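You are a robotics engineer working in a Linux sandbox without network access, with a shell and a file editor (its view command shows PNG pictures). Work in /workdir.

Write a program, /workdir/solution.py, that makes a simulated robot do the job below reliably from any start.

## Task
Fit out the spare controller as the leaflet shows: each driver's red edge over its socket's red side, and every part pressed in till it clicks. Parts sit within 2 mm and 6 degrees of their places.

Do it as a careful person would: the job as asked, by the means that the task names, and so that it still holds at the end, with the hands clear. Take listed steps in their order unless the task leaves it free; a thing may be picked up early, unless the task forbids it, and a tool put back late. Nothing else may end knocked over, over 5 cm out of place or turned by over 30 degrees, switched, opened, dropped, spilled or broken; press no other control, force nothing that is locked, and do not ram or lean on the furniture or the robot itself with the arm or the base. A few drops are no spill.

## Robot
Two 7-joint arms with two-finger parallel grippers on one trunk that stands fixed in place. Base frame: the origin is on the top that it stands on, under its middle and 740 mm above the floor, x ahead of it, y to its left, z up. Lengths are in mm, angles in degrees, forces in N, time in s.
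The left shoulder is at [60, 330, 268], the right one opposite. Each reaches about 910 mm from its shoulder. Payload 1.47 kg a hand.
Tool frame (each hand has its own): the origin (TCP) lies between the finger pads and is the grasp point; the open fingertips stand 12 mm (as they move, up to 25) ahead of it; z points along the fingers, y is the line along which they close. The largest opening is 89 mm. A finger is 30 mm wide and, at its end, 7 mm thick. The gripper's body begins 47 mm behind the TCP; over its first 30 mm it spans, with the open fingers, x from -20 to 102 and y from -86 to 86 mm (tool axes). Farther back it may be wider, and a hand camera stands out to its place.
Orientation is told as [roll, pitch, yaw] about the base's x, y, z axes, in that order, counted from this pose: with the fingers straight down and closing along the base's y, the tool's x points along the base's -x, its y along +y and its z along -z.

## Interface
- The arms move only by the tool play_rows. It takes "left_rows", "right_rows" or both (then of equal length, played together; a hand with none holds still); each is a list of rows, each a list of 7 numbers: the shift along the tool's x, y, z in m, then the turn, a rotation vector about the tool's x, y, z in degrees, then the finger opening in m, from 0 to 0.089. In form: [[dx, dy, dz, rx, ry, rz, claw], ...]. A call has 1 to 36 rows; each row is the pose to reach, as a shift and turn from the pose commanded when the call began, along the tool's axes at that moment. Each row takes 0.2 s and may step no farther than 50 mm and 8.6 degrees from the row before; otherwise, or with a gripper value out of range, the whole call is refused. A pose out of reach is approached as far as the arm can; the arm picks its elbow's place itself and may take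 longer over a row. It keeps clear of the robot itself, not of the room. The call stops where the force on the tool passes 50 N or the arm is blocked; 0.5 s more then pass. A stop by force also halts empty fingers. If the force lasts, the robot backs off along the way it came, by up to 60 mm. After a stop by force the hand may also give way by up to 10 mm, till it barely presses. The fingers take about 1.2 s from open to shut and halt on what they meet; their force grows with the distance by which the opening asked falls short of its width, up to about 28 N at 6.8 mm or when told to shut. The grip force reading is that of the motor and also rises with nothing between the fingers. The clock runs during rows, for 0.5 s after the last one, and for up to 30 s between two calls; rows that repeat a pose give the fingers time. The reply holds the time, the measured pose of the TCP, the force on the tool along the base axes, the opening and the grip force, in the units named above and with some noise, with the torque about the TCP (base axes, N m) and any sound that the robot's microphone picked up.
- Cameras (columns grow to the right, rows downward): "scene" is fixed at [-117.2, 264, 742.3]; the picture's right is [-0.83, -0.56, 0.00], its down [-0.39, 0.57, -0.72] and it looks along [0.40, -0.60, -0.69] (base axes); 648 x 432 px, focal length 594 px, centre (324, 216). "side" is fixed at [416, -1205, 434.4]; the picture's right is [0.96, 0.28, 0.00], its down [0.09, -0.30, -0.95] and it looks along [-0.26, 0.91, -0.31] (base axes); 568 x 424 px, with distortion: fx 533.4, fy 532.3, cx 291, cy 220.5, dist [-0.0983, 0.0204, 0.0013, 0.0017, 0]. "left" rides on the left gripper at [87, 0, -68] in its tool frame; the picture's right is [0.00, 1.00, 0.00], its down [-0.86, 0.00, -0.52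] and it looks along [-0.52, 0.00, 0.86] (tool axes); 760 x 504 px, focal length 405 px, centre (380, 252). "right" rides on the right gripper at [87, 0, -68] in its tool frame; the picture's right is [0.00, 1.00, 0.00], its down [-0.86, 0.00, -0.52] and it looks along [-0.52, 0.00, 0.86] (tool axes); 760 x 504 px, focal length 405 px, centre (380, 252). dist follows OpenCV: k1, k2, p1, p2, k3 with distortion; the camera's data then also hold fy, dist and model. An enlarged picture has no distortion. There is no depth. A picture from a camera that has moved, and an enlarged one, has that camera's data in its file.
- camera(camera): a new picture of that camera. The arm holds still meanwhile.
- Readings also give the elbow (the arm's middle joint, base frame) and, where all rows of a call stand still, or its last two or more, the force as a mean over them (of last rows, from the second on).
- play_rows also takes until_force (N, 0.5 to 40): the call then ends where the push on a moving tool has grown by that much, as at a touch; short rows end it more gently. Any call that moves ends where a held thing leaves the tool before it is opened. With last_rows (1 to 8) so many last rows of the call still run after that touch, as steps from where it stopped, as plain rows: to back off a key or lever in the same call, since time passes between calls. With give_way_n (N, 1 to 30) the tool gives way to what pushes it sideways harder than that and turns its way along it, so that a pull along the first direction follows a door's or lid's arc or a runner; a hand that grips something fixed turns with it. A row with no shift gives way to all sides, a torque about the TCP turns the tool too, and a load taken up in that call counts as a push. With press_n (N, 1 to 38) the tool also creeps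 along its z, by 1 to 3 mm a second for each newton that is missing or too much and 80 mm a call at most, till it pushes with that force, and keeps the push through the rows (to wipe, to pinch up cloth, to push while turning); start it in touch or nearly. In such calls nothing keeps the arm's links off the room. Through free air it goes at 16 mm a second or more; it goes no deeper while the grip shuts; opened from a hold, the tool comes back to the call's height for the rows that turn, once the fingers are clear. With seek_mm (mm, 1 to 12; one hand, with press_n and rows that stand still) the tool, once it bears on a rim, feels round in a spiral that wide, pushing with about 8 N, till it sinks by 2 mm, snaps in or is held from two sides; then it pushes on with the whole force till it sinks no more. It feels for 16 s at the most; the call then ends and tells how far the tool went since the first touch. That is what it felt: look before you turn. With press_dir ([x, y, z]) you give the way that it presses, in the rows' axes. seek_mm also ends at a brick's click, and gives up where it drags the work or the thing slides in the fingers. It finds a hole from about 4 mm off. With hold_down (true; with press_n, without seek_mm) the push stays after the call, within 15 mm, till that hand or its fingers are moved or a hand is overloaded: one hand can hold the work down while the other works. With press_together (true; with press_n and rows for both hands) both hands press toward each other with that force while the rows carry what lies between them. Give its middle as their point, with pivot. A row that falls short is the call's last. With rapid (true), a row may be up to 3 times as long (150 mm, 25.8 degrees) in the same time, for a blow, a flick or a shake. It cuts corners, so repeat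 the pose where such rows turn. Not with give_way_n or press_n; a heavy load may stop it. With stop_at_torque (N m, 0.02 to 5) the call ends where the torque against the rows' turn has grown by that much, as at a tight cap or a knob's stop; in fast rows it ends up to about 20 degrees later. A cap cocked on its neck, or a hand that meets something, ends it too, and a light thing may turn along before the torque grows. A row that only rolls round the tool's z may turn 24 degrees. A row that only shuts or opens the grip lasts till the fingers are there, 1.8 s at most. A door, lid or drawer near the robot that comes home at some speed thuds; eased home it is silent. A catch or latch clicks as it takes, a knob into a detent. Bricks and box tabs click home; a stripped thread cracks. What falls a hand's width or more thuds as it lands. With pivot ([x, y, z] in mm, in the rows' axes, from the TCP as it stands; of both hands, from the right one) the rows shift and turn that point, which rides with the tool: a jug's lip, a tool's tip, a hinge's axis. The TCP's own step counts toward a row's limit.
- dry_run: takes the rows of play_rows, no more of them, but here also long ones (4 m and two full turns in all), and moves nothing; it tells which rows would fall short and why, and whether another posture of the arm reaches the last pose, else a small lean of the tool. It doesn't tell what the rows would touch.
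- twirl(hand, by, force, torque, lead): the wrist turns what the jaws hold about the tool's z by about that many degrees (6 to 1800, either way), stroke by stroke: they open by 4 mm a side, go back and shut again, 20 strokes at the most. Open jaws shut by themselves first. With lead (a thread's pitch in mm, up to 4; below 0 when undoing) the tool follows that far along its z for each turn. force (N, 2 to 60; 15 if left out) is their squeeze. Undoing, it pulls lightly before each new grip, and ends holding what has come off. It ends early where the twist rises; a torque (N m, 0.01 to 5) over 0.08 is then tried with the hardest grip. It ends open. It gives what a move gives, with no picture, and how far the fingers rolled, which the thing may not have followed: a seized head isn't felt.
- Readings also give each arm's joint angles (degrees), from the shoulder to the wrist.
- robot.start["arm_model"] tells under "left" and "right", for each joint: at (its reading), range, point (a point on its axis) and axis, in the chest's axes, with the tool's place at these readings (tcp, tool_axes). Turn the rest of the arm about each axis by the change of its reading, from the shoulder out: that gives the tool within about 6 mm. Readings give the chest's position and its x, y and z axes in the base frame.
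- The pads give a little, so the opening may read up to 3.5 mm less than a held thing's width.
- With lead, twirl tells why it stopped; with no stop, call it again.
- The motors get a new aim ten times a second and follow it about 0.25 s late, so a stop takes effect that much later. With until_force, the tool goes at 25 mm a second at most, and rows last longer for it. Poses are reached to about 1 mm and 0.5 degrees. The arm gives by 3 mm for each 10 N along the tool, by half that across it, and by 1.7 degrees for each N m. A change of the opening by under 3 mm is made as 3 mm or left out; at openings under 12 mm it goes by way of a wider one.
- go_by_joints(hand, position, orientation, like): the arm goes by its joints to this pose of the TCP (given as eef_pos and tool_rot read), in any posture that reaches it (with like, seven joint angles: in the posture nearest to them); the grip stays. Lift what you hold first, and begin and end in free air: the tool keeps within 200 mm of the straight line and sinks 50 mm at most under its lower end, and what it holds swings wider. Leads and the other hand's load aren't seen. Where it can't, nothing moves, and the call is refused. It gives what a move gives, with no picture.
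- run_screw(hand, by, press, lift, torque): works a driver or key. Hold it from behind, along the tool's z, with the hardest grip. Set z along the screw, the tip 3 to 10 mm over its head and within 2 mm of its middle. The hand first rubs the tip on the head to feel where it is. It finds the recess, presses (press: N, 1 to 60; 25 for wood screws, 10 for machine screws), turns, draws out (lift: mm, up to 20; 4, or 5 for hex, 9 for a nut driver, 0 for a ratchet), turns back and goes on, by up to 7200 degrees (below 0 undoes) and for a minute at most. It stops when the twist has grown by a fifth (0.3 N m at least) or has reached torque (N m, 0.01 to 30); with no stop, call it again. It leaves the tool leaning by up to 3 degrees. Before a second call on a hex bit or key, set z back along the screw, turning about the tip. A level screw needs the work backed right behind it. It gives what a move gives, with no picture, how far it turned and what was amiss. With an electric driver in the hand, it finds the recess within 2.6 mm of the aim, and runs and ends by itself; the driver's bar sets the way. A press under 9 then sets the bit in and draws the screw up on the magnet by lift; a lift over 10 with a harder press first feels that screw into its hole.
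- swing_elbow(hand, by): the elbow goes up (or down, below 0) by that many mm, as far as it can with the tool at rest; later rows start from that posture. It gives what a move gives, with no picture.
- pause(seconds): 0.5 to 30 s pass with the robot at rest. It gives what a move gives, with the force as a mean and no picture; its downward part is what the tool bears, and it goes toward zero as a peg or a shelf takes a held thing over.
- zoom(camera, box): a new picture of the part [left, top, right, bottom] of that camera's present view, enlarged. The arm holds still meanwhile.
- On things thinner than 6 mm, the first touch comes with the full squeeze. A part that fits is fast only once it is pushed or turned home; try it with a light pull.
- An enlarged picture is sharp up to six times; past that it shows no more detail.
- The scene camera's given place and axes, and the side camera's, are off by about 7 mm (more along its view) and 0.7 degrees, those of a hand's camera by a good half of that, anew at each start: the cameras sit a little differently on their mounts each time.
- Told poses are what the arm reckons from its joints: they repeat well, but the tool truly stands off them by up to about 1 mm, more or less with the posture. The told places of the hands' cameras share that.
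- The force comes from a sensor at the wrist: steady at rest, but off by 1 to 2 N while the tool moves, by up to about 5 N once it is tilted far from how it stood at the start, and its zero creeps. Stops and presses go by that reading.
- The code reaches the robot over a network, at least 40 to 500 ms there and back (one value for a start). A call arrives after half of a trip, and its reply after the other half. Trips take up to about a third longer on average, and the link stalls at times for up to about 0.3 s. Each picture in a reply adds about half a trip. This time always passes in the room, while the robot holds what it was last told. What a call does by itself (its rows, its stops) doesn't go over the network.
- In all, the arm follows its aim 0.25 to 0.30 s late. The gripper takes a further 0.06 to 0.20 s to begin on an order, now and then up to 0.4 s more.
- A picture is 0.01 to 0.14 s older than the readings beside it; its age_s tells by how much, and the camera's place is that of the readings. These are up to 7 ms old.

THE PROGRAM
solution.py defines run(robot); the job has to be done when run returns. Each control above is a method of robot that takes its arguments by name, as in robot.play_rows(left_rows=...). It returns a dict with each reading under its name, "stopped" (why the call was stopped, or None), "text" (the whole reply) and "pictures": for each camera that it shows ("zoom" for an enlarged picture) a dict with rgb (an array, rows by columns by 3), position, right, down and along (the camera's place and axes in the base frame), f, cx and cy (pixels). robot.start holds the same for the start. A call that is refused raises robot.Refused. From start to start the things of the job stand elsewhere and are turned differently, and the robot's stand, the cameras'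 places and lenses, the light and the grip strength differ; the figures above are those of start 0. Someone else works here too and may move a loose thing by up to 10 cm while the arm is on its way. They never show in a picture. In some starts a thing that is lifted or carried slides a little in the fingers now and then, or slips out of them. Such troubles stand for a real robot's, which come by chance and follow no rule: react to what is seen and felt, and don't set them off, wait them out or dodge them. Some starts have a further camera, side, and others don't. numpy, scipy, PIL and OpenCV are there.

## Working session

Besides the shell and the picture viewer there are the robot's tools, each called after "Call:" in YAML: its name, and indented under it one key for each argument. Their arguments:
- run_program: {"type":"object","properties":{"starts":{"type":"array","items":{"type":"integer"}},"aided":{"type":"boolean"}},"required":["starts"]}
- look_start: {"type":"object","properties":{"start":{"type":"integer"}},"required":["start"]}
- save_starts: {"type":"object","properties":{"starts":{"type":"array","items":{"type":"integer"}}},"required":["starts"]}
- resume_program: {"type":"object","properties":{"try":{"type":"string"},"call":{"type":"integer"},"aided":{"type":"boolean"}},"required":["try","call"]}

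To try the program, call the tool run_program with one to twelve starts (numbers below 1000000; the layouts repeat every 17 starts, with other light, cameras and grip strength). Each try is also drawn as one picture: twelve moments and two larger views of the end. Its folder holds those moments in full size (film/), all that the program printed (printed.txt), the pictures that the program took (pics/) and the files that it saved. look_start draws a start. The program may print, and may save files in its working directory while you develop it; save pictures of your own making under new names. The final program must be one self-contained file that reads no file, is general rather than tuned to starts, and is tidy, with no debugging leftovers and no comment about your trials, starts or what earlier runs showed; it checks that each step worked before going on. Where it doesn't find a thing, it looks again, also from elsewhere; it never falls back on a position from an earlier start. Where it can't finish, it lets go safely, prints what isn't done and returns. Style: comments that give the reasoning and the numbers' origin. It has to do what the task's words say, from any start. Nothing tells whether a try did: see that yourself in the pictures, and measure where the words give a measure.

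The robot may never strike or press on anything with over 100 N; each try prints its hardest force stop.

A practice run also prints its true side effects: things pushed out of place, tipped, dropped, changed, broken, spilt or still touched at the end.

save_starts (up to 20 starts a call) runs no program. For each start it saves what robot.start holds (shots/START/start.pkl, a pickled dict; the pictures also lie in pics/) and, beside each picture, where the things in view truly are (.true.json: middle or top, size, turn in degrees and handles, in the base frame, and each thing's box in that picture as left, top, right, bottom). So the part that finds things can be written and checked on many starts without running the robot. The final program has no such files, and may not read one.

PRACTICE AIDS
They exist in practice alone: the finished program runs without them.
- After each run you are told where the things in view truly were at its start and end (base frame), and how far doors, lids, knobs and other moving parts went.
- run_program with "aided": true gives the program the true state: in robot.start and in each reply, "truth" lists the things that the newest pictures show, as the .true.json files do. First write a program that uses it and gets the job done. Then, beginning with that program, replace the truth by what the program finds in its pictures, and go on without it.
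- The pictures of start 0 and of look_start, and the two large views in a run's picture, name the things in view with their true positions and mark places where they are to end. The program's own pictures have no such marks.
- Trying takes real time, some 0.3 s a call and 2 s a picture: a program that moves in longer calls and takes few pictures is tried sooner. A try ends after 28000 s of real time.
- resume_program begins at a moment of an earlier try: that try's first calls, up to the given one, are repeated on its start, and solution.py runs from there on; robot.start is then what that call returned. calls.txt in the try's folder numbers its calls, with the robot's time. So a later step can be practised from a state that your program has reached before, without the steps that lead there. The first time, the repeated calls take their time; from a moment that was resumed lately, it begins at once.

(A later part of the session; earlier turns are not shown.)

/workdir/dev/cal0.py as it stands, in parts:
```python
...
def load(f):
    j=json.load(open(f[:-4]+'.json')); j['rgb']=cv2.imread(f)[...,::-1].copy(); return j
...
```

View /workdir/pics/m1.png

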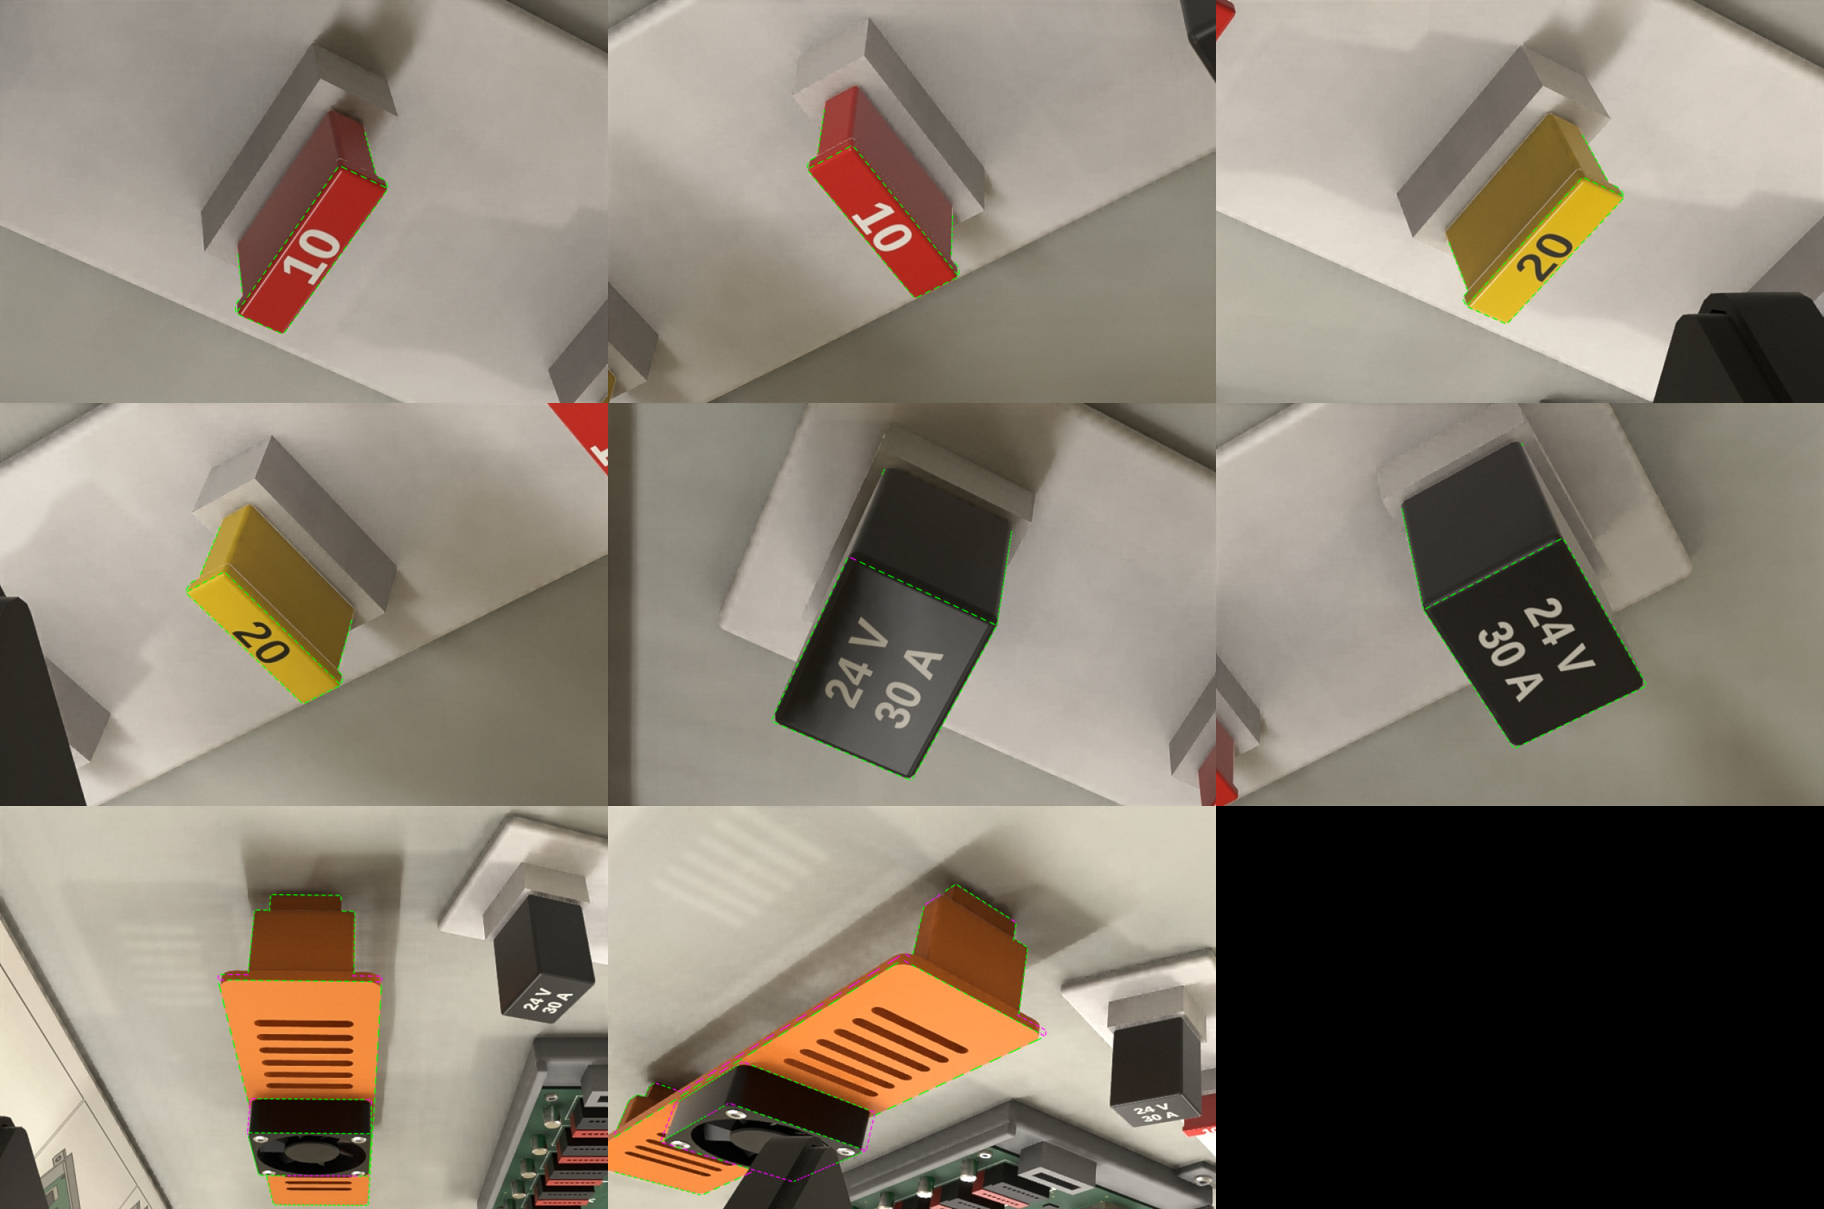

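```bash
cd /workdir; ls; ls src dev; cat src/10_geometry.py src/20_shapes.py src/25_models.py
```

```text
dev
mont.py
ov.py
pics
runs
shots
solution.py
src
start0
dev:
board.pkl
board2.pkl
build.py
cal0.pkl
cal0.py
cal1.py
fitmodel.py
kin.py
lib0.py
m_board.py
m_board2.py
m_parts.py

src:
10_geometry.py
20_shapes.py
25_models.py
30_fitting.py
import itertools

import cv2
import numpy as np
from scipy.optimize import least_squares
from scipy.spatial.transform import Rotation

# ---------------------------------------------------------------- geometry
# Poses are 4 x 4 matrices in the base frame; lengths are mm, angles degrees.

TOOL_DOWN = np.diag([-1.0, 1.0, -1.0])  # the tool's axes at roll = pitch = yaw = 0


def pose(position=(0, 0, 0), rotation=np.eye(3)):
    matrix = np.eye(4)
    matrix[:3, :3], matrix[:3, 3] = rotation, position
    return matrix


def turn(x=0.0, y=0.0, z=0.0):
    """Rotation matrix of a rotation vector."""
    return Rotation.from_rotvec([x, y, z], degrees=True).as_matrix()


def turn_of(rotation):
    return Rotation.from_matrix(rotation[:3, :3]).as_rotvec(degrees=True)


def nudge(six):
    """Pose of a shift and a rotation vector."""
    return pose(six[:3], turn(*six[3:6]))


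def inverse(matrix):
    return pose(-matrix[:3, :3].T @ matrix[:3, 3], matrix[:3, :3].T)


def apply(matrix, points):
    return np.asarray(points, float) @ matrix[:3, :3].T + matrix[:3, 3]


def shifted(matrix, by):
    return pose(matrix[:3, 3] + by, matrix[:3, :3])


def tool_pose(position, rpy):
    return pose(position, Rotation.from_euler("xyz", rpy, degrees=True).as_matrix() @ TOOL_DOWN)


def tool_rpy(matrix):
    return Rotation.from_matrix(matrix[:3, :3] @ TOOL_DOWN).as_euler("xyz", degrees=True)


def yaw_of(matrix):
    """Heading of a pose's y axis, counted from the base's y."""
    return np.degrees(np.arctan2(-matrix[0, 1], matrix[1, 1]))


def wrap(angle, period=360.0):
    return (angle + period / 2) % period - period / 2


def gap(a, b):
    """Distance and angle between two poses."""
    return np.linalg.norm(a[:3, 3] - b[:3, 3]), np.linalg.norm(turn_of(a[:3, :3].T @ b[:3, :3]))


# ---------------------------------------------------------------- shapes
# Every thing is a set of boxes, measured from close pictures of it.

PAINT = {  # rough RGB of an upward face; only the direction of a difference is used
    "red": (205, 45, 40), "blue": (35, 95, 200), "gold": (205, 140, 35), "yellow": (220, 180, 30),
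    "orange": (230, 120, 40), "white": (225, 220, 205), "cream": (200, 192, 160),
    "black": (55, 53, 52), "hole": (14, 12, 12), "green": (45, 100, 60), "grey": (135, 133, 138),
    "brass": (215, 140, 60), "steel": (170, 170, 170), "pink": (220, 150, 155),
    "stand": (200, 192, 188), "finger": (36, 34, 32),
}
SIDE_SHADE = 0.6  # light comes from above, so upright faces are darker


def box(paint, x, y, z, at=(0, 0)):
    """A box of width x and y about `at`, spanning the heights z."""
    return (at[0] - x / 2, at[1] - y / 2, z[0]), (at[0] + x / 2, at[1] + y / 2, z[1]), paint


def opening(x, y, z, at):
    """A hole in a top face, as a dark film on it."""
    return box("hole", x, y, (z, z + 0.01), at)


class Shape:
    """Boxes in a thing's own frame, with sample points along their edges."""

    def __init__(self, boxes, spacing=1.0):
        self.low = np.array([b[0] for b in boxes], float)
        self.high = np.array([b[1] for b in boxes], float)
        self.paints = np.array([b[2] for b in boxes])
        self.colours = np.array([PAINT[b[2]] for b in boxes], float)
        rows = []
        for index, size in enumerate(self.high - self.low):
            for axis in np.flatnonzero(size > 0.3):
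                count = int(np.clip(round(size[axis] / spacing), 1, 24))
                others = [a for a in range(3) if a != axis]
                for corner in itertools.product(*[(0, 1) if size[a] > 0.3 else (1,) for a in others]):
                    for step in range(count):
                        share = np.zeros(3)
                        share[others], share[axis] = corner, (step + 0.5) / count
                        rows.append((index, axis, size[axis] / count / 2, *share))
        rows = np.array(rows)
        self.owner, self.half, self.share = rows[:, 0].astype(int), rows[:, 2], rows[:, 3:]
        self.tangents = np.eye(3)[rows[:, 1].astype(int)]
        self.points = self.low[self.owner] + self.share * (self.high - self.low)[self.owner]
        self.corners = np.array(list(itertools.product(*zip(self.low.min(0), self.high.max(0)))))
        self.middle = self.corners.mean(0)

    def cast(self, place, origin, rays):
        """Where rays first meet the shape: distance (inf for a miss), box and the face's normal."""
        start = apply(inverse(place), origin)
        local = rays @ place[:3, :3]
        local = np.where(np.abs(local) < 1e-9, 1e-9, local)
        enter = np.full((len(rays), len(self.low)), -np.inf)
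        leave = -enter
        axis = np.zeros(enter.shape, int)
        for a in range(3):
            one = (self.low[:, a] - start[a]) / local[:, a:a + 1]
            two = (self.high[:, a] - start[a]) / local[:, a:a + 1]
            near = np.minimum(one, two)
            axis[near > enter] = a
            enter, leave = np.maximum(enter, near), np.minimum(leave, np.maximum(one, two))
        enter[(enter > leave) | (enter < 0)] = np.inf
        first = enter.argmin(1)
        each = np.arange(len(rays))
        return enter[each, first], first, place[:3, :3].T[axis[each, first]]


SOCKET_PITCH = 29.0
PIN_ROWS, PIN_PITCH = 6.35, 2.4
BOARD_LEVEL = 20.0  # the sockets' tops above the table


def board_boxes():
    """Origin: the top of the middle driver socket; y runs toward socket X, the red sides' way."""
    pcb = -8.45
    boxes = [box("green", 114, 150, (pcb - 0.01, pcb), (-28, 0))]
    for y in np.arange(-2, 3) * SOCKET_PITCH:
        boxes.append(box("black", 24.9, 6.1, (pcb, 0), (0, y)))
        for side, paint in ((1, "red"), (-1, "black")):
            boxes.append(box(paint, 24.9, 6.65, (pcb, 0), (0, y + side * PIN_ROWS)))
            boxes += [opening(1.53, 1.82, 0, (x, y + side * PIN_ROWS)) for x in (np.arange(8) - 3.5) * PIN_PITCH]
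    for y in (62, 24, -14):
        boxes.append(box("black", 9.1, 23, (pcb, 0.5), (-56, y)))
        boxes += [opening(2.1, 6.3, 0.5, (-56, y + side * 4.65)) for side in (-1, 1)]
    boxes.append(box("cream", 19.1, 24.1, (pcb, 0.5), (-56, -54)))
    for side in (-1, 1):
        boxes.append(opening(7.5, 2.1, 0.5, (-56, -54 + side * 6)))
        boxes.append(box("grey", 29, 13.1, (-14, 0.5), (0, side * 86)))
        boxes.append(opening(21.6, 5.6, 0.5, (0, side * 86)))
    return boxes


# A loose part's origin is the middle of the face it sits on when home; its axes are then the board's.

def driver_boxes(paint):
    boxes = [box("white", 20.4, 13, (2.5, 4.05), (0, -1.35)), box("red", 20.4, 2.7, (2.5, 4.05), (0, 6.5)),
             box(paint, 14.9, 9.9, (4.05, 6.0))]
    boxes += [box(paint, 1.04, 9.9, (6.0, 16.85), (x, 0)) for x in np.linspace(-6.93, 6.93, 6)]
    for side, header in ((1, "red"), (-1, "black")):
        boxes.append(box(header, 20.1, 2.94, (0, 2.5), (0, side * PIN_ROWS)))
        boxes += [box("brass", 0.68, 0.68, (-6.05, 0), (x, side * PIN_ROWS)) for x in (np.arange(8) - 3.5) * PIN_PITCH]
    return boxes
```

```bash
cd /workdir; cat src/30_fitting.py; cat dev/build.py; cat dev/lib0.py; cat dev/kin.py; cat dev/fitmodel.py; cat solution.py
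```

```text
# ---------------------------------------------------------------- pictures and model fitting

class View:
    """A picture with its camera; `mount` corrects the told camera pose (in the camera's axes)."""

    def __init__(self, picture, mount=np.zeros(6)):
        self.rgb = np.ascontiguousarray(picture["rgb"][..., :3])
        self.f = float(picture["f"])
        # Pixel centres lie at whole numbers here, at halves in the camera's data.
        self.centre = np.array([picture["cx"], picture["cy"]], float) - 0.5
        if np.any(picture.get("dist", 0)):
            told = np.array([[self.f, 0, self.centre[0]], [0, picture.get("fy", self.f), self.centre[1]], [0, 0, 1]])
            ideal = np.array([[self.f, 0, self.centre[0]], [0, self.f, self.centre[1]], [0, 0, 1]])
            self.rgb = cv2.undistort(self.rgb, told, np.array(picture["dist"], float), None, ideal)
        self.size = np.array(self.rgb.shape[1::-1])
        self.smooth = cv2.GaussianBlur(self.rgb.astype(np.float32), (0, 0), 0.8)
        axes = np.array([picture["right"], picture["down"], picture["along"]], float).T
        self.told = pose(picture["position"], Rotation.from_matrix(axes).as_matrix())
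        self.remount(mount)

    def remount(self, mount):
        self.place = self.told @ nudge(mount)
        self.eye = self.place[:3, 3]

    def project(self, points):
        local = (np.asarray(points, float) - self.eye) @ self.place[:3, :3]
        return local[..., :2] / np.maximum(local[..., 2:], 1.0) * self.f + self.centre

    def scale(self, points):
        """Pixels to the mm at these points."""
        return self.f / np.maximum((np.asarray(points, float) - self.eye) @ self.place[:3, 2], 1.0)

    def rays(self, pixels):
        flat = (np.asarray(pixels, float) - self.centre) / self.f
        rays = np.concatenate([flat, np.ones(flat.shape[:-1] + (1,))], -1) @ self.place[:3, :3].T
        return rays / np.linalg.norm(rays, axis=-1, keepdims=True)

    def on_level(self, pixels, z):
        rays = self.rays(pixels)
        return self.eye + rays * (z - self.eye[2]) / np.minimum(rays[..., 2:], -1e-3)

    def inside(self, pixels, margin=0):
        return np.all((pixels >= margin) & (pixels <= self.size - 1 - margin), axis=-1)

    def colours(self, pixels):
        flat = pixels.reshape(len(pixels), -1, 2).astype(np.float32)
        found = cv2.remap(self.smooth, flat, None, cv2.INTER_LINEAR, borderMode=cv2.BORDER_REPLICATE)
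        return found.reshape(pixels.shape[:-1] + (3,))


class Edges:
    """The edge samples of a shape that a view should show, with the colour step expected at each.

    `around` lists (shape, pose) of things that may hide it or lie behind it."""

    def __init__(self, view, shape, place, around=()):
        points = apply(place, shape.points)
        pixels = view.project(points)
        along = view.project(points + shape.tangents @ place[:3, :3].T * 0.1) - pixels
        length = np.linalg.norm(along, axis=1)
        scale = view.scale(points)
        index = np.flatnonzero(view.inside(pixels, 4) & (length > 0.03 * scale))
        normals = along[index, ::-1] * [-1, 1] / length[index, None]
        distance = np.linalg.norm(points[index] - view.eye, axis=1)
        sides = [self._beside(view, pixels[index] + normals * s * 0.04 * scale[index, None], shape, place, around)
                 for s in (-1, 1)]
        (far_a, colour_a), (far_b, colour_b) = sides
        step = np.where((np.isfinite(far_a) & np.isfinite(far_b))[:, None], colour_b - colour_a, np.nan)
        strength = np.linalg.norm(step, axis=1)
        keep = (np.abs(np.minimum(far_a, far_b) - distance) < 0.35) & ~(strength < 15)
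        self.index, self.normals = index[keep], normals[keep]
        self.pixels, self.scale = pixels[self.index], scale[self.index]
        self.reach = shape.half[self.index] * length[self.index] * 10
        # A step between two faces of one paint has no sure sign, nor has one to an unknown ground.
        hue_a, hue_b = (c / np.linalg.norm(c, axis=1, keepdims=True) for c in (colour_a, colour_b))
        ratio = np.abs(np.log(colour_a.sum(1) / colour_b.sum(1)))
        sure = np.isfinite(strength) & ((np.linalg.norm(hue_a - hue_b, axis=1) > 0.2) | (ratio > 0.7))
        self.sure = sure[keep]
        self.step = np.where(sure[:, None], step / np.maximum(strength, 1)[:, None], 0)[keep]

    @staticmethod
    def _beside(view, pixels, shape, place, around):
        rays = view.rays(pixels)
        far, colour = np.full(len(rays), np.inf), np.ones((len(rays), 3))
        for other, at in [(shape, place), *around]:
            distance, first, normal = other.cast(at, view.eye, rays)
            shade = SIDE_SHADE + (1 - SIDE_SHADE) * np.abs(normal[:, 2:])
            nearer = distance < far
            far[nearer], colour[nearer] = distance[nearer], (other.colours[first] * shade)[nearer]
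        return far, colour

    def response(self, change, level):
        """How much like the expected edge a colour change is, from 0 to 1.

        It counts relative to the brightness, so that edges between dark faces count too."""
        extra = (slice(None),) + (None,) * (change.ndim - 2)
        signed = np.maximum((change * self.step[extra]).sum(-1), 0)
        size = np.where(self.sure[extra], signed, np.linalg.norm(change, axis=-1)) / (level + 40)
        return size / (size + 0.15)

    def match(self, view, within):
        """The nearest good edge along each normal within so many mm: offsets in pixels, and weights."""
        span = np.maximum(within * self.scale, 1.5)
        half = int(np.ceil(span.max())) + 2
        offsets = np.arange(-half - 1, half + 2.0)
        along = self.normals[:, ::-1] * [1, -1] * self.reach[:, None]
        line = self.pixels[:, None] + offsets[:, None] * self.normals[:, None]
        profile = np.mean([view.colours(line + along[:, None] * s) for s in (-0.7, -0.35, 0, 0.35, 0.7)], axis=0)
        change = profile[:, 2:] - profile[:, :-2]
        response = self.response(change, profile[:, 1:-1].mean(-1))
        slope = np.linalg.norm(change, axis=-1)
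        offsets = offsets[2:-2]
        peak = (slope[:, 1:-1] >= slope[:, 2:]) & (slope[:, 1:-1] > slope[:, :-2])
        worth = response[:, 1:-1] * peak * np.exp(-(offsets / span[:, None]) ** 2) * (np.abs(offsets) <= span[:, None])
        best = worth.argmax(1)
        each = np.arange(len(best))
        before, top, after = (slope[each, best + k] for k in range(3))
        fraction = 0.5 * (before - after) / np.minimum(before - 2 * top + after, -1e-6)
        weight = np.where(worth[each, best] > 0.1, response[each, best + 1], 0)
        return offsets[best] + np.clip(fraction, -0.5, 0.5), weight


def misfit(view, edges, points, offsets):
    """Distances in mm from the projected samples to the edges found."""
    moved = ((view.project(points) - edges.pixels) * edges.normals).sum(1)
    return (moved - offsets) / edges.scale


def support(views, shape, place, around=()):
    """Share of the expected edges that the views show where they should be."""
    total = count = 0
    for view in views:
        edges = Edges(view, shape, place, around)
        if len(edges.index):
            offsets, weight = edges.match(view, 0.4)
            slack = np.maximum(0.25 * edges.scale, 1.0)
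            total += (np.minimum(weight / 0.5, 1) * np.exp(-(offsets / slack) ** 2)).sum()
            count += len(weight)
    return total / max(count, 20)


def refine(views, shape, place, spread, axes=np.eye(3), around=(), steps=(1.0, 0.6, 0.4, 0.3), expected=None):
    """Fit a pose to the edges in the views.

    `spread` is how far it may lie from `expected` (the first guess if left out), as three shifts
    and three turns along `axes`; `steps` are the shrinking search widths in mm."""
    expected = place if expected is None else expected
    frame = pose(apply(expected, shape.middle), axes)
    local = inverse(frame) @ expected
    spread = np.asarray(spread, float)
    offset = inverse(frame) @ place @ inverse(local)
    six = np.r_[offset[:3, 3], turn_of(offset)]
    for within in steps:
        place = frame @ nudge(six) @ local
        found = []
        for view in views:
            edges = Edges(view, shape, place, around)
            if len(edges.index):
                found.append((view, edges, *edges.match(view, within)))
        if not found:
            break
        weight = np.concatenate([item[3] for item in found])

        def errors(six):
            at = frame @ nudge(six) @ local
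            return np.concatenate([misfit(view, edges, apply(at, shape.points[edges.index]), offsets)
                                   for view, edges, offsets, _ in found])

        for _ in range(4):
            error = errors(six)
            slopes = np.array([(errors(six + d) - error) / 0.01 for d in np.eye(6) * 0.01]).T
            # Samples along one edge err together, so each counts as good to 0.3 mm only.
            trust = weight / (1 + (error / (0.25 * within)) ** 2) / 0.3 ** 2
            six = six - np.linalg.solve(slopes.T @ (slopes * trust[:, None]) + np.diag(spread ** -2),
                                        slopes.T @ (trust * error) + six / spread ** 2)
    return frame @ nudge(six) @ local


def sweep(view, shape, guesses, radius, directions, around=(), keep=4):
    """Slide each guessed pose by up to `radius` mm along two directions; the best-fitting results."""
    scale = view.scale(apply(guesses[0], shape.middle))
    shrink = min(1.0, 3.5 / scale)  # 0.3 mm pixels are fine enough to get within refine's reach
    small = cv2.resize(view.rgb, None, fx=shrink, fy=shrink, interpolation=cv2.INTER_AREA).astype(np.float32)
    small = cv2.GaussianBlur(small, (0, 0), 0.9)
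    across, down = (cv2.Sobel(small, -1, *d, ksize=1) for d in ((1, 0), (0, 1)))
    half = int(np.ceil(radius * scale * shrink))
    stack = np.pad(np.dstack([across, down, small.mean(-1)]), ((half + 2,) * 2, (half + 2,) * 2, (0, 0)))
    windows = np.lib.stride_tricks.sliding_window_view(stack, (2 * half + 1,) * 2, axis=(0, 1))
    results = []
    for guess in guesses:
        edges = Edges(view, shape, guess, around)
        if len(edges.index) < 15:
            continue
        columns, rows = np.round((edges.pixels + 0.5) * shrink - 0.5).astype(int).T + 2
        patch = np.moveaxis(windows[rows, columns], 1, -1)
        normals = edges.normals.astype(np.float32)[:, None, None]
        change = patch[..., :3] * normals[..., :1] + patch[..., 3:6] * normals[..., 1:]
        score = edges.response(change, patch[..., 6]).mean(0).astype(np.float32)
        middle = apply(guess, shape.middle)
        slopes = (view.project(middle + directions) - view.project(middle)).T
        for row, column in np.argwhere((score == cv2.dilate(score, np.ones((5, 5)))) & (score > 0.9 * score.max())):
            amounts = np.linalg.lstsq(slopes, (np.array([column, row]) - half) / shrink, rcond=None)[0]
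            results.append((score[row, column], shifted(guess, amounts @ directions)))
    results.sort(key=lambda result: -result[0])
    return [place for _, place in results[:keep]]


import glob,sys,types
def source(upto='99'):
    return ''.join(open(f).read() for f in sorted(glob.glob('/workdir/src/[0-9]*.py')) if f.split('/')[-1][:2]<=upto)
import numpy as np, cv2, pickle, json
from scipy.spatial.transform import Rotation as Rot
R0=np.diag([-1.,1.,-1.])
def rpy2R(rpy): return Rot.from_euler('xyz',rpy,degrees=True).as_matrix()@R0
def R2rpy(R): return Rot.from_matrix(R@R0.T).as_euler('xyz',degrees=True)
class Arm:
    def __init__(s,robot,side='right'):
        s.r=robot; s.side=side; s.take(robot.start); s.sync(); s.w=s.last[side+'_width']/1000
        s.w=min(s.w,0.089)
    def take(s,rep):
        s.last=rep
        s.mp=np.array(rep[s.side+'_eef_pos'],float); s.mR=rpy2R(rep[s.side+'_tool_rot'])
        return rep
    def sync(s): s.p=s.mp.copy(); s.R=s.mR.copy()
    def rows(s,p,R,w,step=40,turn=8):
        d=s.R.T@(np.array(p,float)-s.p); rv=Rot.from_matrix(s.R.T@R).as_rotvec(degrees=True)
        n=max(1,int(np.ceil(max(np.linalg.norm(d)/step,np.linalg.norm(rv)/turn))))
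        return [[*(d*k/n/1000),*(rv*k/n),w] for k in range(1,n+1)]
    def move(s,p,rpy=None,w=None,step=40,hold=0,**kw):
        R=s.R if rpy is None else rpy2R(rpy)
        if w is not None: s.w=w/1000
        rows=s.rows(p,R,s.w,step); rows+= [rows[-1]]*hold
        rows=[[float(x) for x in r] for r in rows]
        rep=s.take(s.r.play_rows(**{s.side+'_rows':rows},**kw))
        s.p=np.array(p,float); s.R=R
        if rep['stopped'] or np.linalg.norm(s.mp-s.p)>3: 
            print('STOP',rep['stopped'],s.mp,s.p); s.sync()
        return rep
import pickle, numpy as np
from scipy.spatial.transform import Rotation as Rot
from scipy.optimize import least_squares
S=pickle.load(open('/workdir/shots/0/start.pkl','rb'))
R0=np.diag([-1.,1.,-1.])
def rpy2R(rpy): return Rot.from_euler('xyz',rpy,degrees=True).as_matrix()@R0
def fk(q,side='right',full=False):
    m=S['arm_model'][side]; R=np.eye(3); t=np.zeros(3); pts=[];axs=[]
    for a,p,q0,qq in zip(m['axis'],m['point'],m['at'],q):
        a=np.array(a)/np.linalg.norm(a); p=np.array(p)
        pts.append(R@p+t+[0,0,268]); axs.append(R@a)
        r=Rot.from_rotvec(a*np.radians(qq-q0)).as_matrix()
        t=R@(p-r@p)+t; R=R@r
    P=R@np.array(m['tcp'])+t+[0,0,268]; T=R@np.array(m['tool_axes']).T
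    return (P,T,np.array(pts),np.array(axs)) if full else (P,T)
def ik(p,R,q0,fix=None,side='right'):
    rg=np.array(S['arm_model'][side]['range'])
    def f(q):
        P,T=fk(q,side); e=[*(P-p),*(Rot.from_matrix(T@R.T).as_rotvec()*200)]
        if fix: e.append(q[fix[0]]-fix[1])
        return e
    r=least_squares(f,q0,max_nfev=60)
    return r.x,np.abs(r.fun).max()
if __name__=='__main__':
    np.set_printoptions(precision=0,suppress=True,linewidth=150)
    for r in [220,170,140,111]:
        print('r',r)
        q=np.array([0,-40,0,180,0,40,0.])
        for j5 in range(0,181,15):
            best=None
            for q0 in [q,np.array([0,-30,20,170,j5,-40,170.]),np.array([-40,-80,40,175,j5,60,40.]),np.array([40,-80,-40,175,j5,-60,140.]),np.array([40,-60,-60,175,j5,-60,-140.])]:
                x,e=ik(np.array([60+r,-330,25]),rpy2R([0,0,180]),q0,(4,j5))
                x=(x+180)%360-180; x[3]%=360
                if e<0.1 and x[3]<200:
                    P,T,pts,ax=fk(x,full=True)
                    key=tuple(np.round(x/3))
                    if best is None: best=set()
                    if key in best or x[1]>0: continue
                    best.add(key)
                    print('  ',j5,x,'elbow',pts[3],'wrist',pts[4])
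import sys,pickle; sys.path.insert(0,'/workdir/dev')
from build import source
exec(source('30'))
np.set_printoptions(precision=2,suppress=True,linewidth=160)
def draw(view,shape,place,around=(),img=None):
    im=view.rgb[...,::-1].copy() if img is None else img
    e=Edges(view,shape,place,around)
    if not len(e.index): return im
    o,w=e.match(view,0.3)
    t=e.normals[:,::-1]*[1,-1]*e.reach[:,None]*0.6
    for p,d,ww in zip(e.pixels,t,w):
        cv2.line(im,tuple(np.round((p-d)*16).astype(int)),tuple(np.round((p+d)*16).astype(int)),(0,255,0) if ww>0.2 else (255,0,255),1,cv2.LINE_AA,4)
    return im
def sheet(ims,out,cols=2,sc=1):
    ims=[cv2.resize(i,None,fx=sc,fy=sc,interpolation=cv2.INTER_AREA) for i in ims]
    while len(ims)%cols: ims.append(ims[0]*0)
    cv2.imwrite(out,np.vstack([np.hstack(ims[i:i+cols]) for i in range(0,len(ims),cols)]))
def fit(views,make,par,place,fixed=(),steps=(1.5,1,1,.7,.5,.4,.3,.25),spacing=1.0,mount=None,freemount=False,vs=(0.3,0.05),posesig=(9,9,9,.01,.01,9),around=()):
    """joint fit of model parameters, one pose and small per-view camera nudges"""
    keys=[k for k in par if k not in fixed]; nk=len(keys)
    x=np.r_[[par[k] for k in keys],np.zeros(6),mount,np.zeros(6*len(views))]; x0=x.copy()
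    sig=np.r_[[3]*nk,posesig,([4]*3+[.5]*3) if freemount else [1e-3]*6,([vs[0]]*3+[vs[1]]*3)*len(views)]
    def un(x):
        p={**par,**dict(zip(keys,x))}; b=make(p)
        for i,v in enumerate(views): v.remount(x[nk+6:nk+12]+x[nk+12+6*i:nk+18+6*i])
        return p,b,place@nudge(x[nk:nk+6])
    for within in steps:
        p,b,T=un(x); sh=Shape(b,spacing); F=[]
        for v in views:
            e=Edges(v,sh,T,around)
            if len(e.index): F.append((v,e,*e.match(v,within)))
        w=np.concatenate([f[3] for f in F])
        def err(x):
            p,b,T=un(x); lo=np.array([q[0] for q in b]);hi=np.array([q[1] for q in b]); P=apply(T,lo[sh.owner]+sh.share*(hi-lo)[sh.owner])
            return np.concatenate([misfit(v,e,P[e.index],o) for v,e,o,_ in F])
        r=err(x); J=np.array([(err(x+d)-r)/.001 for d in np.eye(len(x))*.001]).T
        dx=np.zeros(len(x))
        for _ in range(6):
            tr=w/(1+((r+J@dx)/(.25*within))**2)/.15**2
            dx=-np.linalg.solve(J.T@(J*tr[:,None])+np.diag(sig**-2.),J.T@(tr*r)+(x-x0)/sig**2)
        x=x+dx
    p,b,T=un(x); r=err(x)
    print('rms',np.median(abs(r[w>.2]))*1.48,'pose',T[:3,3],turn_of(T),'mount',x[nk+6:nk+12])
    print({k:round(float(v),2) for k,v in p.items()})
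    return p,Shape(b,spacing),T,x[nk+6:nk+12],x[nk+12:].reshape(-1,6)
S=pickle.load(open('/workdir/runs/008_start0/shots.pkl','rb'))
import numpy as np, cv2, pickle, json
from scipy.spatial.transform import Rotation as Rot
R0=np.diag([-1.,1.,-1.])
def rpy2R(rpy): return Rot.from_euler('xyz',rpy,degrees=True).as_matrix()@R0
def R2rpy(R): return Rot.from_matrix(R@R0.T).as_euler('xyz',degrees=True)
class Arm:
    def __init__(s,robot,side='right'):
        s.r=robot; s.side=side; s.take(robot.start); s.sync(); s.w=s.last[side+'_width']/1000
        s.w=min(s.w,0.089)
    def take(s,rep):
        s.last=rep
        s.mp=np.array(rep[s.side+'_eef_pos'],float); s.mR=rpy2R(rep[s.side+'_tool_rot'])
        return rep
    def sync(s): s.p=s.mp.copy(); s.R=s.mR.copy()
    def rows(s,p,R,w,step=40,turn=8):
        d=s.R.T@(np.array(p,float)-s.p); rv=Rot.from_matrix(s.R.T@R).as_rotvec(degrees=True)
        n=max(1,int(np.ceil(max(np.linalg.norm(d)/step,np.linalg.norm(rv)/turn))))
        return [[*(d*k/n/1000),*(rv*k/n),w] for k in range(1,n+1)]
    def move(s,p,rpy=None,w=None,step=40,hold=0,**kw):
        R=s.R if rpy is None else rpy2R(rpy)
        if w is not None: s.w=w/1000
        rows=s.rows(p,R,s.w,step); rows+= [rows[-1]]*hold
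        rows=[[float(x) for x in r] for r in rows]
        rep=s.take(s.r.play_rows(**{s.side+'_rows':rows},**kw))
        s.p=np.array(p,float); s.R=R
        if rep['stopped'] or np.linalg.norm(s.mp-s.p)>3: 
            print('STOP',rep['stopped'],s.mp,s.p); s.sync()
        return rep
def proj(p,X):
    d=np.array(X,float)-p['position']; z=d@p['along']
    return np.array([p['cx']+p['f']*(d@p['right'])/z,p['cy']+p['f']*(d@p['down'])/z])
def run(robot):
    a=Arm(robot); shots=[]
    def zoom(tag,X,k):
        R=a.mR; along=R@[-0.5185,0,0.855]; down=R@[-0.855,0,-0.5185]
        p=dict(position=a.mp+R@[87,0,-68],along=along,down=down,right=R[:,1],f=405.2,cx=380,cy=252)
        u,v=proj(p,X); w,h=380/k,252/k
        u=min(max(u,w),760-w); v=min(max(v,h),504-h)
        r=robot.zoom(camera='right',box=[float(u-w),float(v-h),float(u+w),float(v+h)])
        shots.append((tag,r['pictures']['zoom'],a.last['right_eef_pos'],a.last['right_tool_rot'],a.last['right_width']))
    def mv(p,r,**k): a.move(p,r,hold=2,**k)
    mv([300,-560,280],[0,0,90])
    mv([300,-300,130],[0,0,90])
    for yaw in [90,135,180,225,270]:
        mv([290,-300,110],[0,0,yaw]); zoom('board',[260,-300,15],1.5)
    for yaw in [225,180,135]:
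        mv([290,-300,75],[0,0,yaw])
        zoom('board',[280,-300,15],3.5);zoom('board',[229,-265,15],4);zoom('board',[229,-345,15],4);zoom('board',[280,-225,15],3.5);zoom('board',[280,-375,15],3.5)
    mv([340,-280,110],[0,-25,180]); zoom('board',[280,-260,15],3);zoom('board',[229,-330,15],3)
    mv([280,-150,110],[0,0,180])
    for yaw in [90,135,180,225,270]:
        mv([250,-130,60],[0,0,yaw]); zoom('blue',[241,-130,16],5); zoom('gold',[189,-130,16],6)
    mv([290,-130,70],[0,-25,180]); zoom('blue',[241,-130,16],6)
    mv([241,-180,80],[0,-25,90]); zoom('blue',[241,-130,16],6)
    mv([300,-300,130],[0,0,180])
    for yaw in [100,160,220,260]:
        mv([300,-470,85],[0,0,yaw]); zoom('red',[283,-473,16],5); zoom('relay',[326,-487,22],4);zoom('yellow',[239,-458,16],5)
    for yaw in [270,180,135,90,0]:
        mv([370,-396,110],[0,0,yaw]); zoom('bridge',[391,-396,22],1.2)
    mv([370,-560,120],[0,-25,90]); zoom('bridge',[391,-460,22],2.5)
    mv([400,-560,110],[0,-25,140]); zoom('bridge',[391,-460,22],2.5)
    pickle.dump(shots,open('shots.pkl','wb'))
```

View /workdir/start0/pics/000_scene.png

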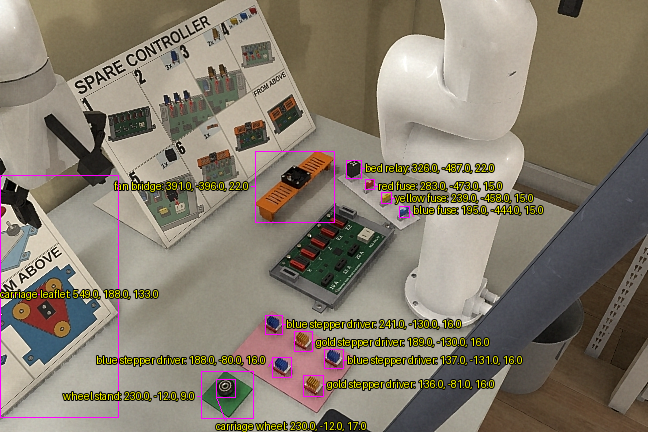

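```bash
cd /workdir; ls runs/005_start0/pics | head -40; ls runs; cat dev/m_parts.py; python3 -c "
import json,glob
for n in range(17):
    T={}
    for f in glob.glob(f'shots/{n}/pics/*.true.json'):
        d=json.load(open(f))
        for t in (d if isinstance(d,list) else d.get('things',d)):
            T[t['name']]=t
    if n==0:
        for k,v in T.items(): print(k,v)
"
```

```text
000_left.json
000_left.png
000_right.json
000_right.png
000_scene.json
000_scene.png
000_side.json
000_side.png
004_right.json
004_right.png
006_right.json
006_right.png
009_right.json
009_right.png
011_right.json
011_right.png
012_zoom.json
012_zoom.png
015_right.json
015_right.png
016_zoom.json
016_zoom.png
018_right.json
018_right.png
019_zoom.json
019_zoom.png
002_start3
003_start0
004_start0
005_start0
005_start1
005_start2
005_start3
005_start4
005_start5
005_start6
005_start7
005_start8
006_start10
006_start11
006_start12
006_start13
006_start14
006_start15
006_start16
006_start9
007_start8
008_start0
exec(open('/workdir/dev/fitmodel.py').read())
M=pickle.load(open('dev/board2.pkl','rb'))[2]
MAT=Shape([box('pink',400,400,(-1,4))]),pose([200,-130,0])
sh=Shape(driver_boxes('blue'))
for s in S:
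    if s[0]!='blue': continue
    v=View(s[1],M); g=sweep(v,sh,[pose([241,-130,10],turn(z=a)) for a in (0,)],4,np.eye(3)[:2],[MAT])
    T=refine([v],sh,g[0],[3,3,.01,.01,.01,3],around=[MAT]); T2=refine([v],sh,T,[3,3,3,1,1,3],around=[MAT])
    print(s[2],s[3],T[:3,3],round(yaw_of(T),2),round(support([v],sh,T,[MAT]),2),'free',T2[:3,3],turn_of(T2))
ST=Shape([box('stand',400,400,(-1,13))]),pose([280,-470,0])
def fuse(p): return [box(COL,p['t'],p['l'],(0,p['h'])),box(COL,p['ct'],p['cl'],(p['h'],p['top']))]
def relay(p): return [box('black',p['t'],p['l'],(0,p['top']))]
ims=[]
for COL,at,mk,par in (('red',[283,-473,13],fuse,dict(t=4,l=18,h=10,ct=5,cl=19,top=12)),('yellow',[239,-458,13],fuse,dict(t=4,l=18,h=10,ct=5,cl=19,top=12)),('relay',[326,-487,13],relay,dict(t=16,l=22,top=25))):
    V=[View(s[1],M) for s in S if s[0]==COL]
    g=sweep(V[1],Shape(mk(par)),[pose(at,turn(z=a)) for a in (-18,)],3,np.eye(3)[:2],[ST]); print(g[0][:3,3],yaw_of(g[0]))
    p,sh,T,_,nv=fit(V,mk,par,g[0],mount=M,steps=(1.2,1,.8,.7,.6,.5,.4,.3,.3,.25),around=[ST],vs=(.3,.05))
    ims+=[draw(V[i],sh,T,[ST]) for i in (0,2)]
def bridge(p):
    b=[box('orange',p['w'],p['l'],(p['d0'],p['d1'])),box('black',p['f'],p['f'],(p['d1'],p['top']))]
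    for s in (-1,1):
        b+=[box('orange',p['lw'],p['lt'],(0,p['d0']),(0,s*p['ly'])),box('orange',p['tw'],p['tt'],(-p['tl'],0),(0,s*86))]
    return b
par=dict(w=42,l=184,d0=23.5,d1=26.5,f=40,top=36.5,lw=28,lt=8,ly=86,tw=20,tt=4,tl=8)
V=[View(s[1],M) for s in S if s[0]=='bridge']
p,sh,T,_,nv=fit(V,bridge,par,pose([391,-396,8],turn(z=-1)),mount=M,steps=(2,2,2,1.5,1.2,1,.8,.7,.6,.5,.4,.3,.3,.25),vs=(.7,.05),spacing=2)
ims+=[draw(V[i],sh,T) for i in (5,6)]
sheet(ims,'pics/m1.png',3,.8)
blue stepper driver {'name': 'blue stepper driver', 'centre': [241.0, -130.0, 16.0], 'size': [16.0, 20.0, 23.0], 'yaw': -90.0, 'tilt': 0, 'foot_top_z': [4.0, 27.0]}
gold stepper driver {'name': 'gold stepper driver', 'centre': [136.0, -81.0, 16.0], 'size': [16.0, 20.0, 23.0], 'yaw': -90.0, 'tilt': 0, 'foot_top_z': [4.0, 27.0]}
red fuse {'name': 'red fuse', 'centre': [283.0, -473.0, 15.0], 'size': [19.0, 5.0, 19.0], 'yaw': -108.0, 'tilt': 0, 'foot_top_z': [6.0, 25.0]}
blue fuse {'name': 'blue fuse', 'centre': [195.0, -444.0, 15.0], 'size': [19.0, 5.0, 19.0], 'yaw': -108.0, 'tilt': 0, 'foot_top_z': [6.0, 25.0]}
yellow fuse {'name': 'yellow fuse', 'centre': [239.0, -458.0, 15.0], 'size': [19.0, 5.0, 19.0], 'yaw': -108.0, 'tilt': 0, 'foot_top_z': [6.0, 25.0]}
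bed relay {'name': 'bed relay', 'centre': [326.0, -487.0, 22.0], 'size': [22.0, 16.0, 32.0], 'yaw': -108.0, 'tilt': 0, 'foot_top_z': [6.0, 38.0]}
fan bridge {'name': 'fan bridge', 'centre': [391.0, -396.0, 22.0], 'size': [184.0, 42.0, 44.0], 'yaw': -91.0, 'tilt': 0, 'foot_top_z': [0.0, 45.0]}
carriage leaflet {'name': 'carriage leaflet', 'centre': [549.0, 188.0, 133.0], 'size': [420.0, 193.0, 265.0], 'yaw': -90.0, 'tilt': 0, 'foot_top_z': [0.0, 265.0], 'box': [375, 127, 760, 504]}
carriage wheel {'name': 'carriage wheel', 'centre': [266.0, 160.0, 19.0], 'size': [24.0, 24.0, 10.0], 'yaw': -90.0, 'tilt': 0, 'foot_top_z': [14.0, 24.0]}
thumb nut {'name': 'thumb nut', 'centre': [266.0, 160.0, 41.0], 'size': [25.0, 25.0, 14.0], 'yaw': -90.0, 'tilt': 0, 'foot_top_z': [34.0, 48.0]}
wheel stand {'name': 'wheel stand', 'centre': [230.0, -12.0, 9.0], 'size': [50.0, 50.0, 17.0], 'yaw': -90.0, 'tilt': 0, 'foot_top_z': [0.0, 17.0]}
front plate {'name': 'front plate', 'centre': [236.0, 188.0, 38.0], 'size': [80.0, 85.0, 27.0], 'yaw': -90.0, 'tilt': 0, 'foot_top_z': [24.0, 51.0]}
```

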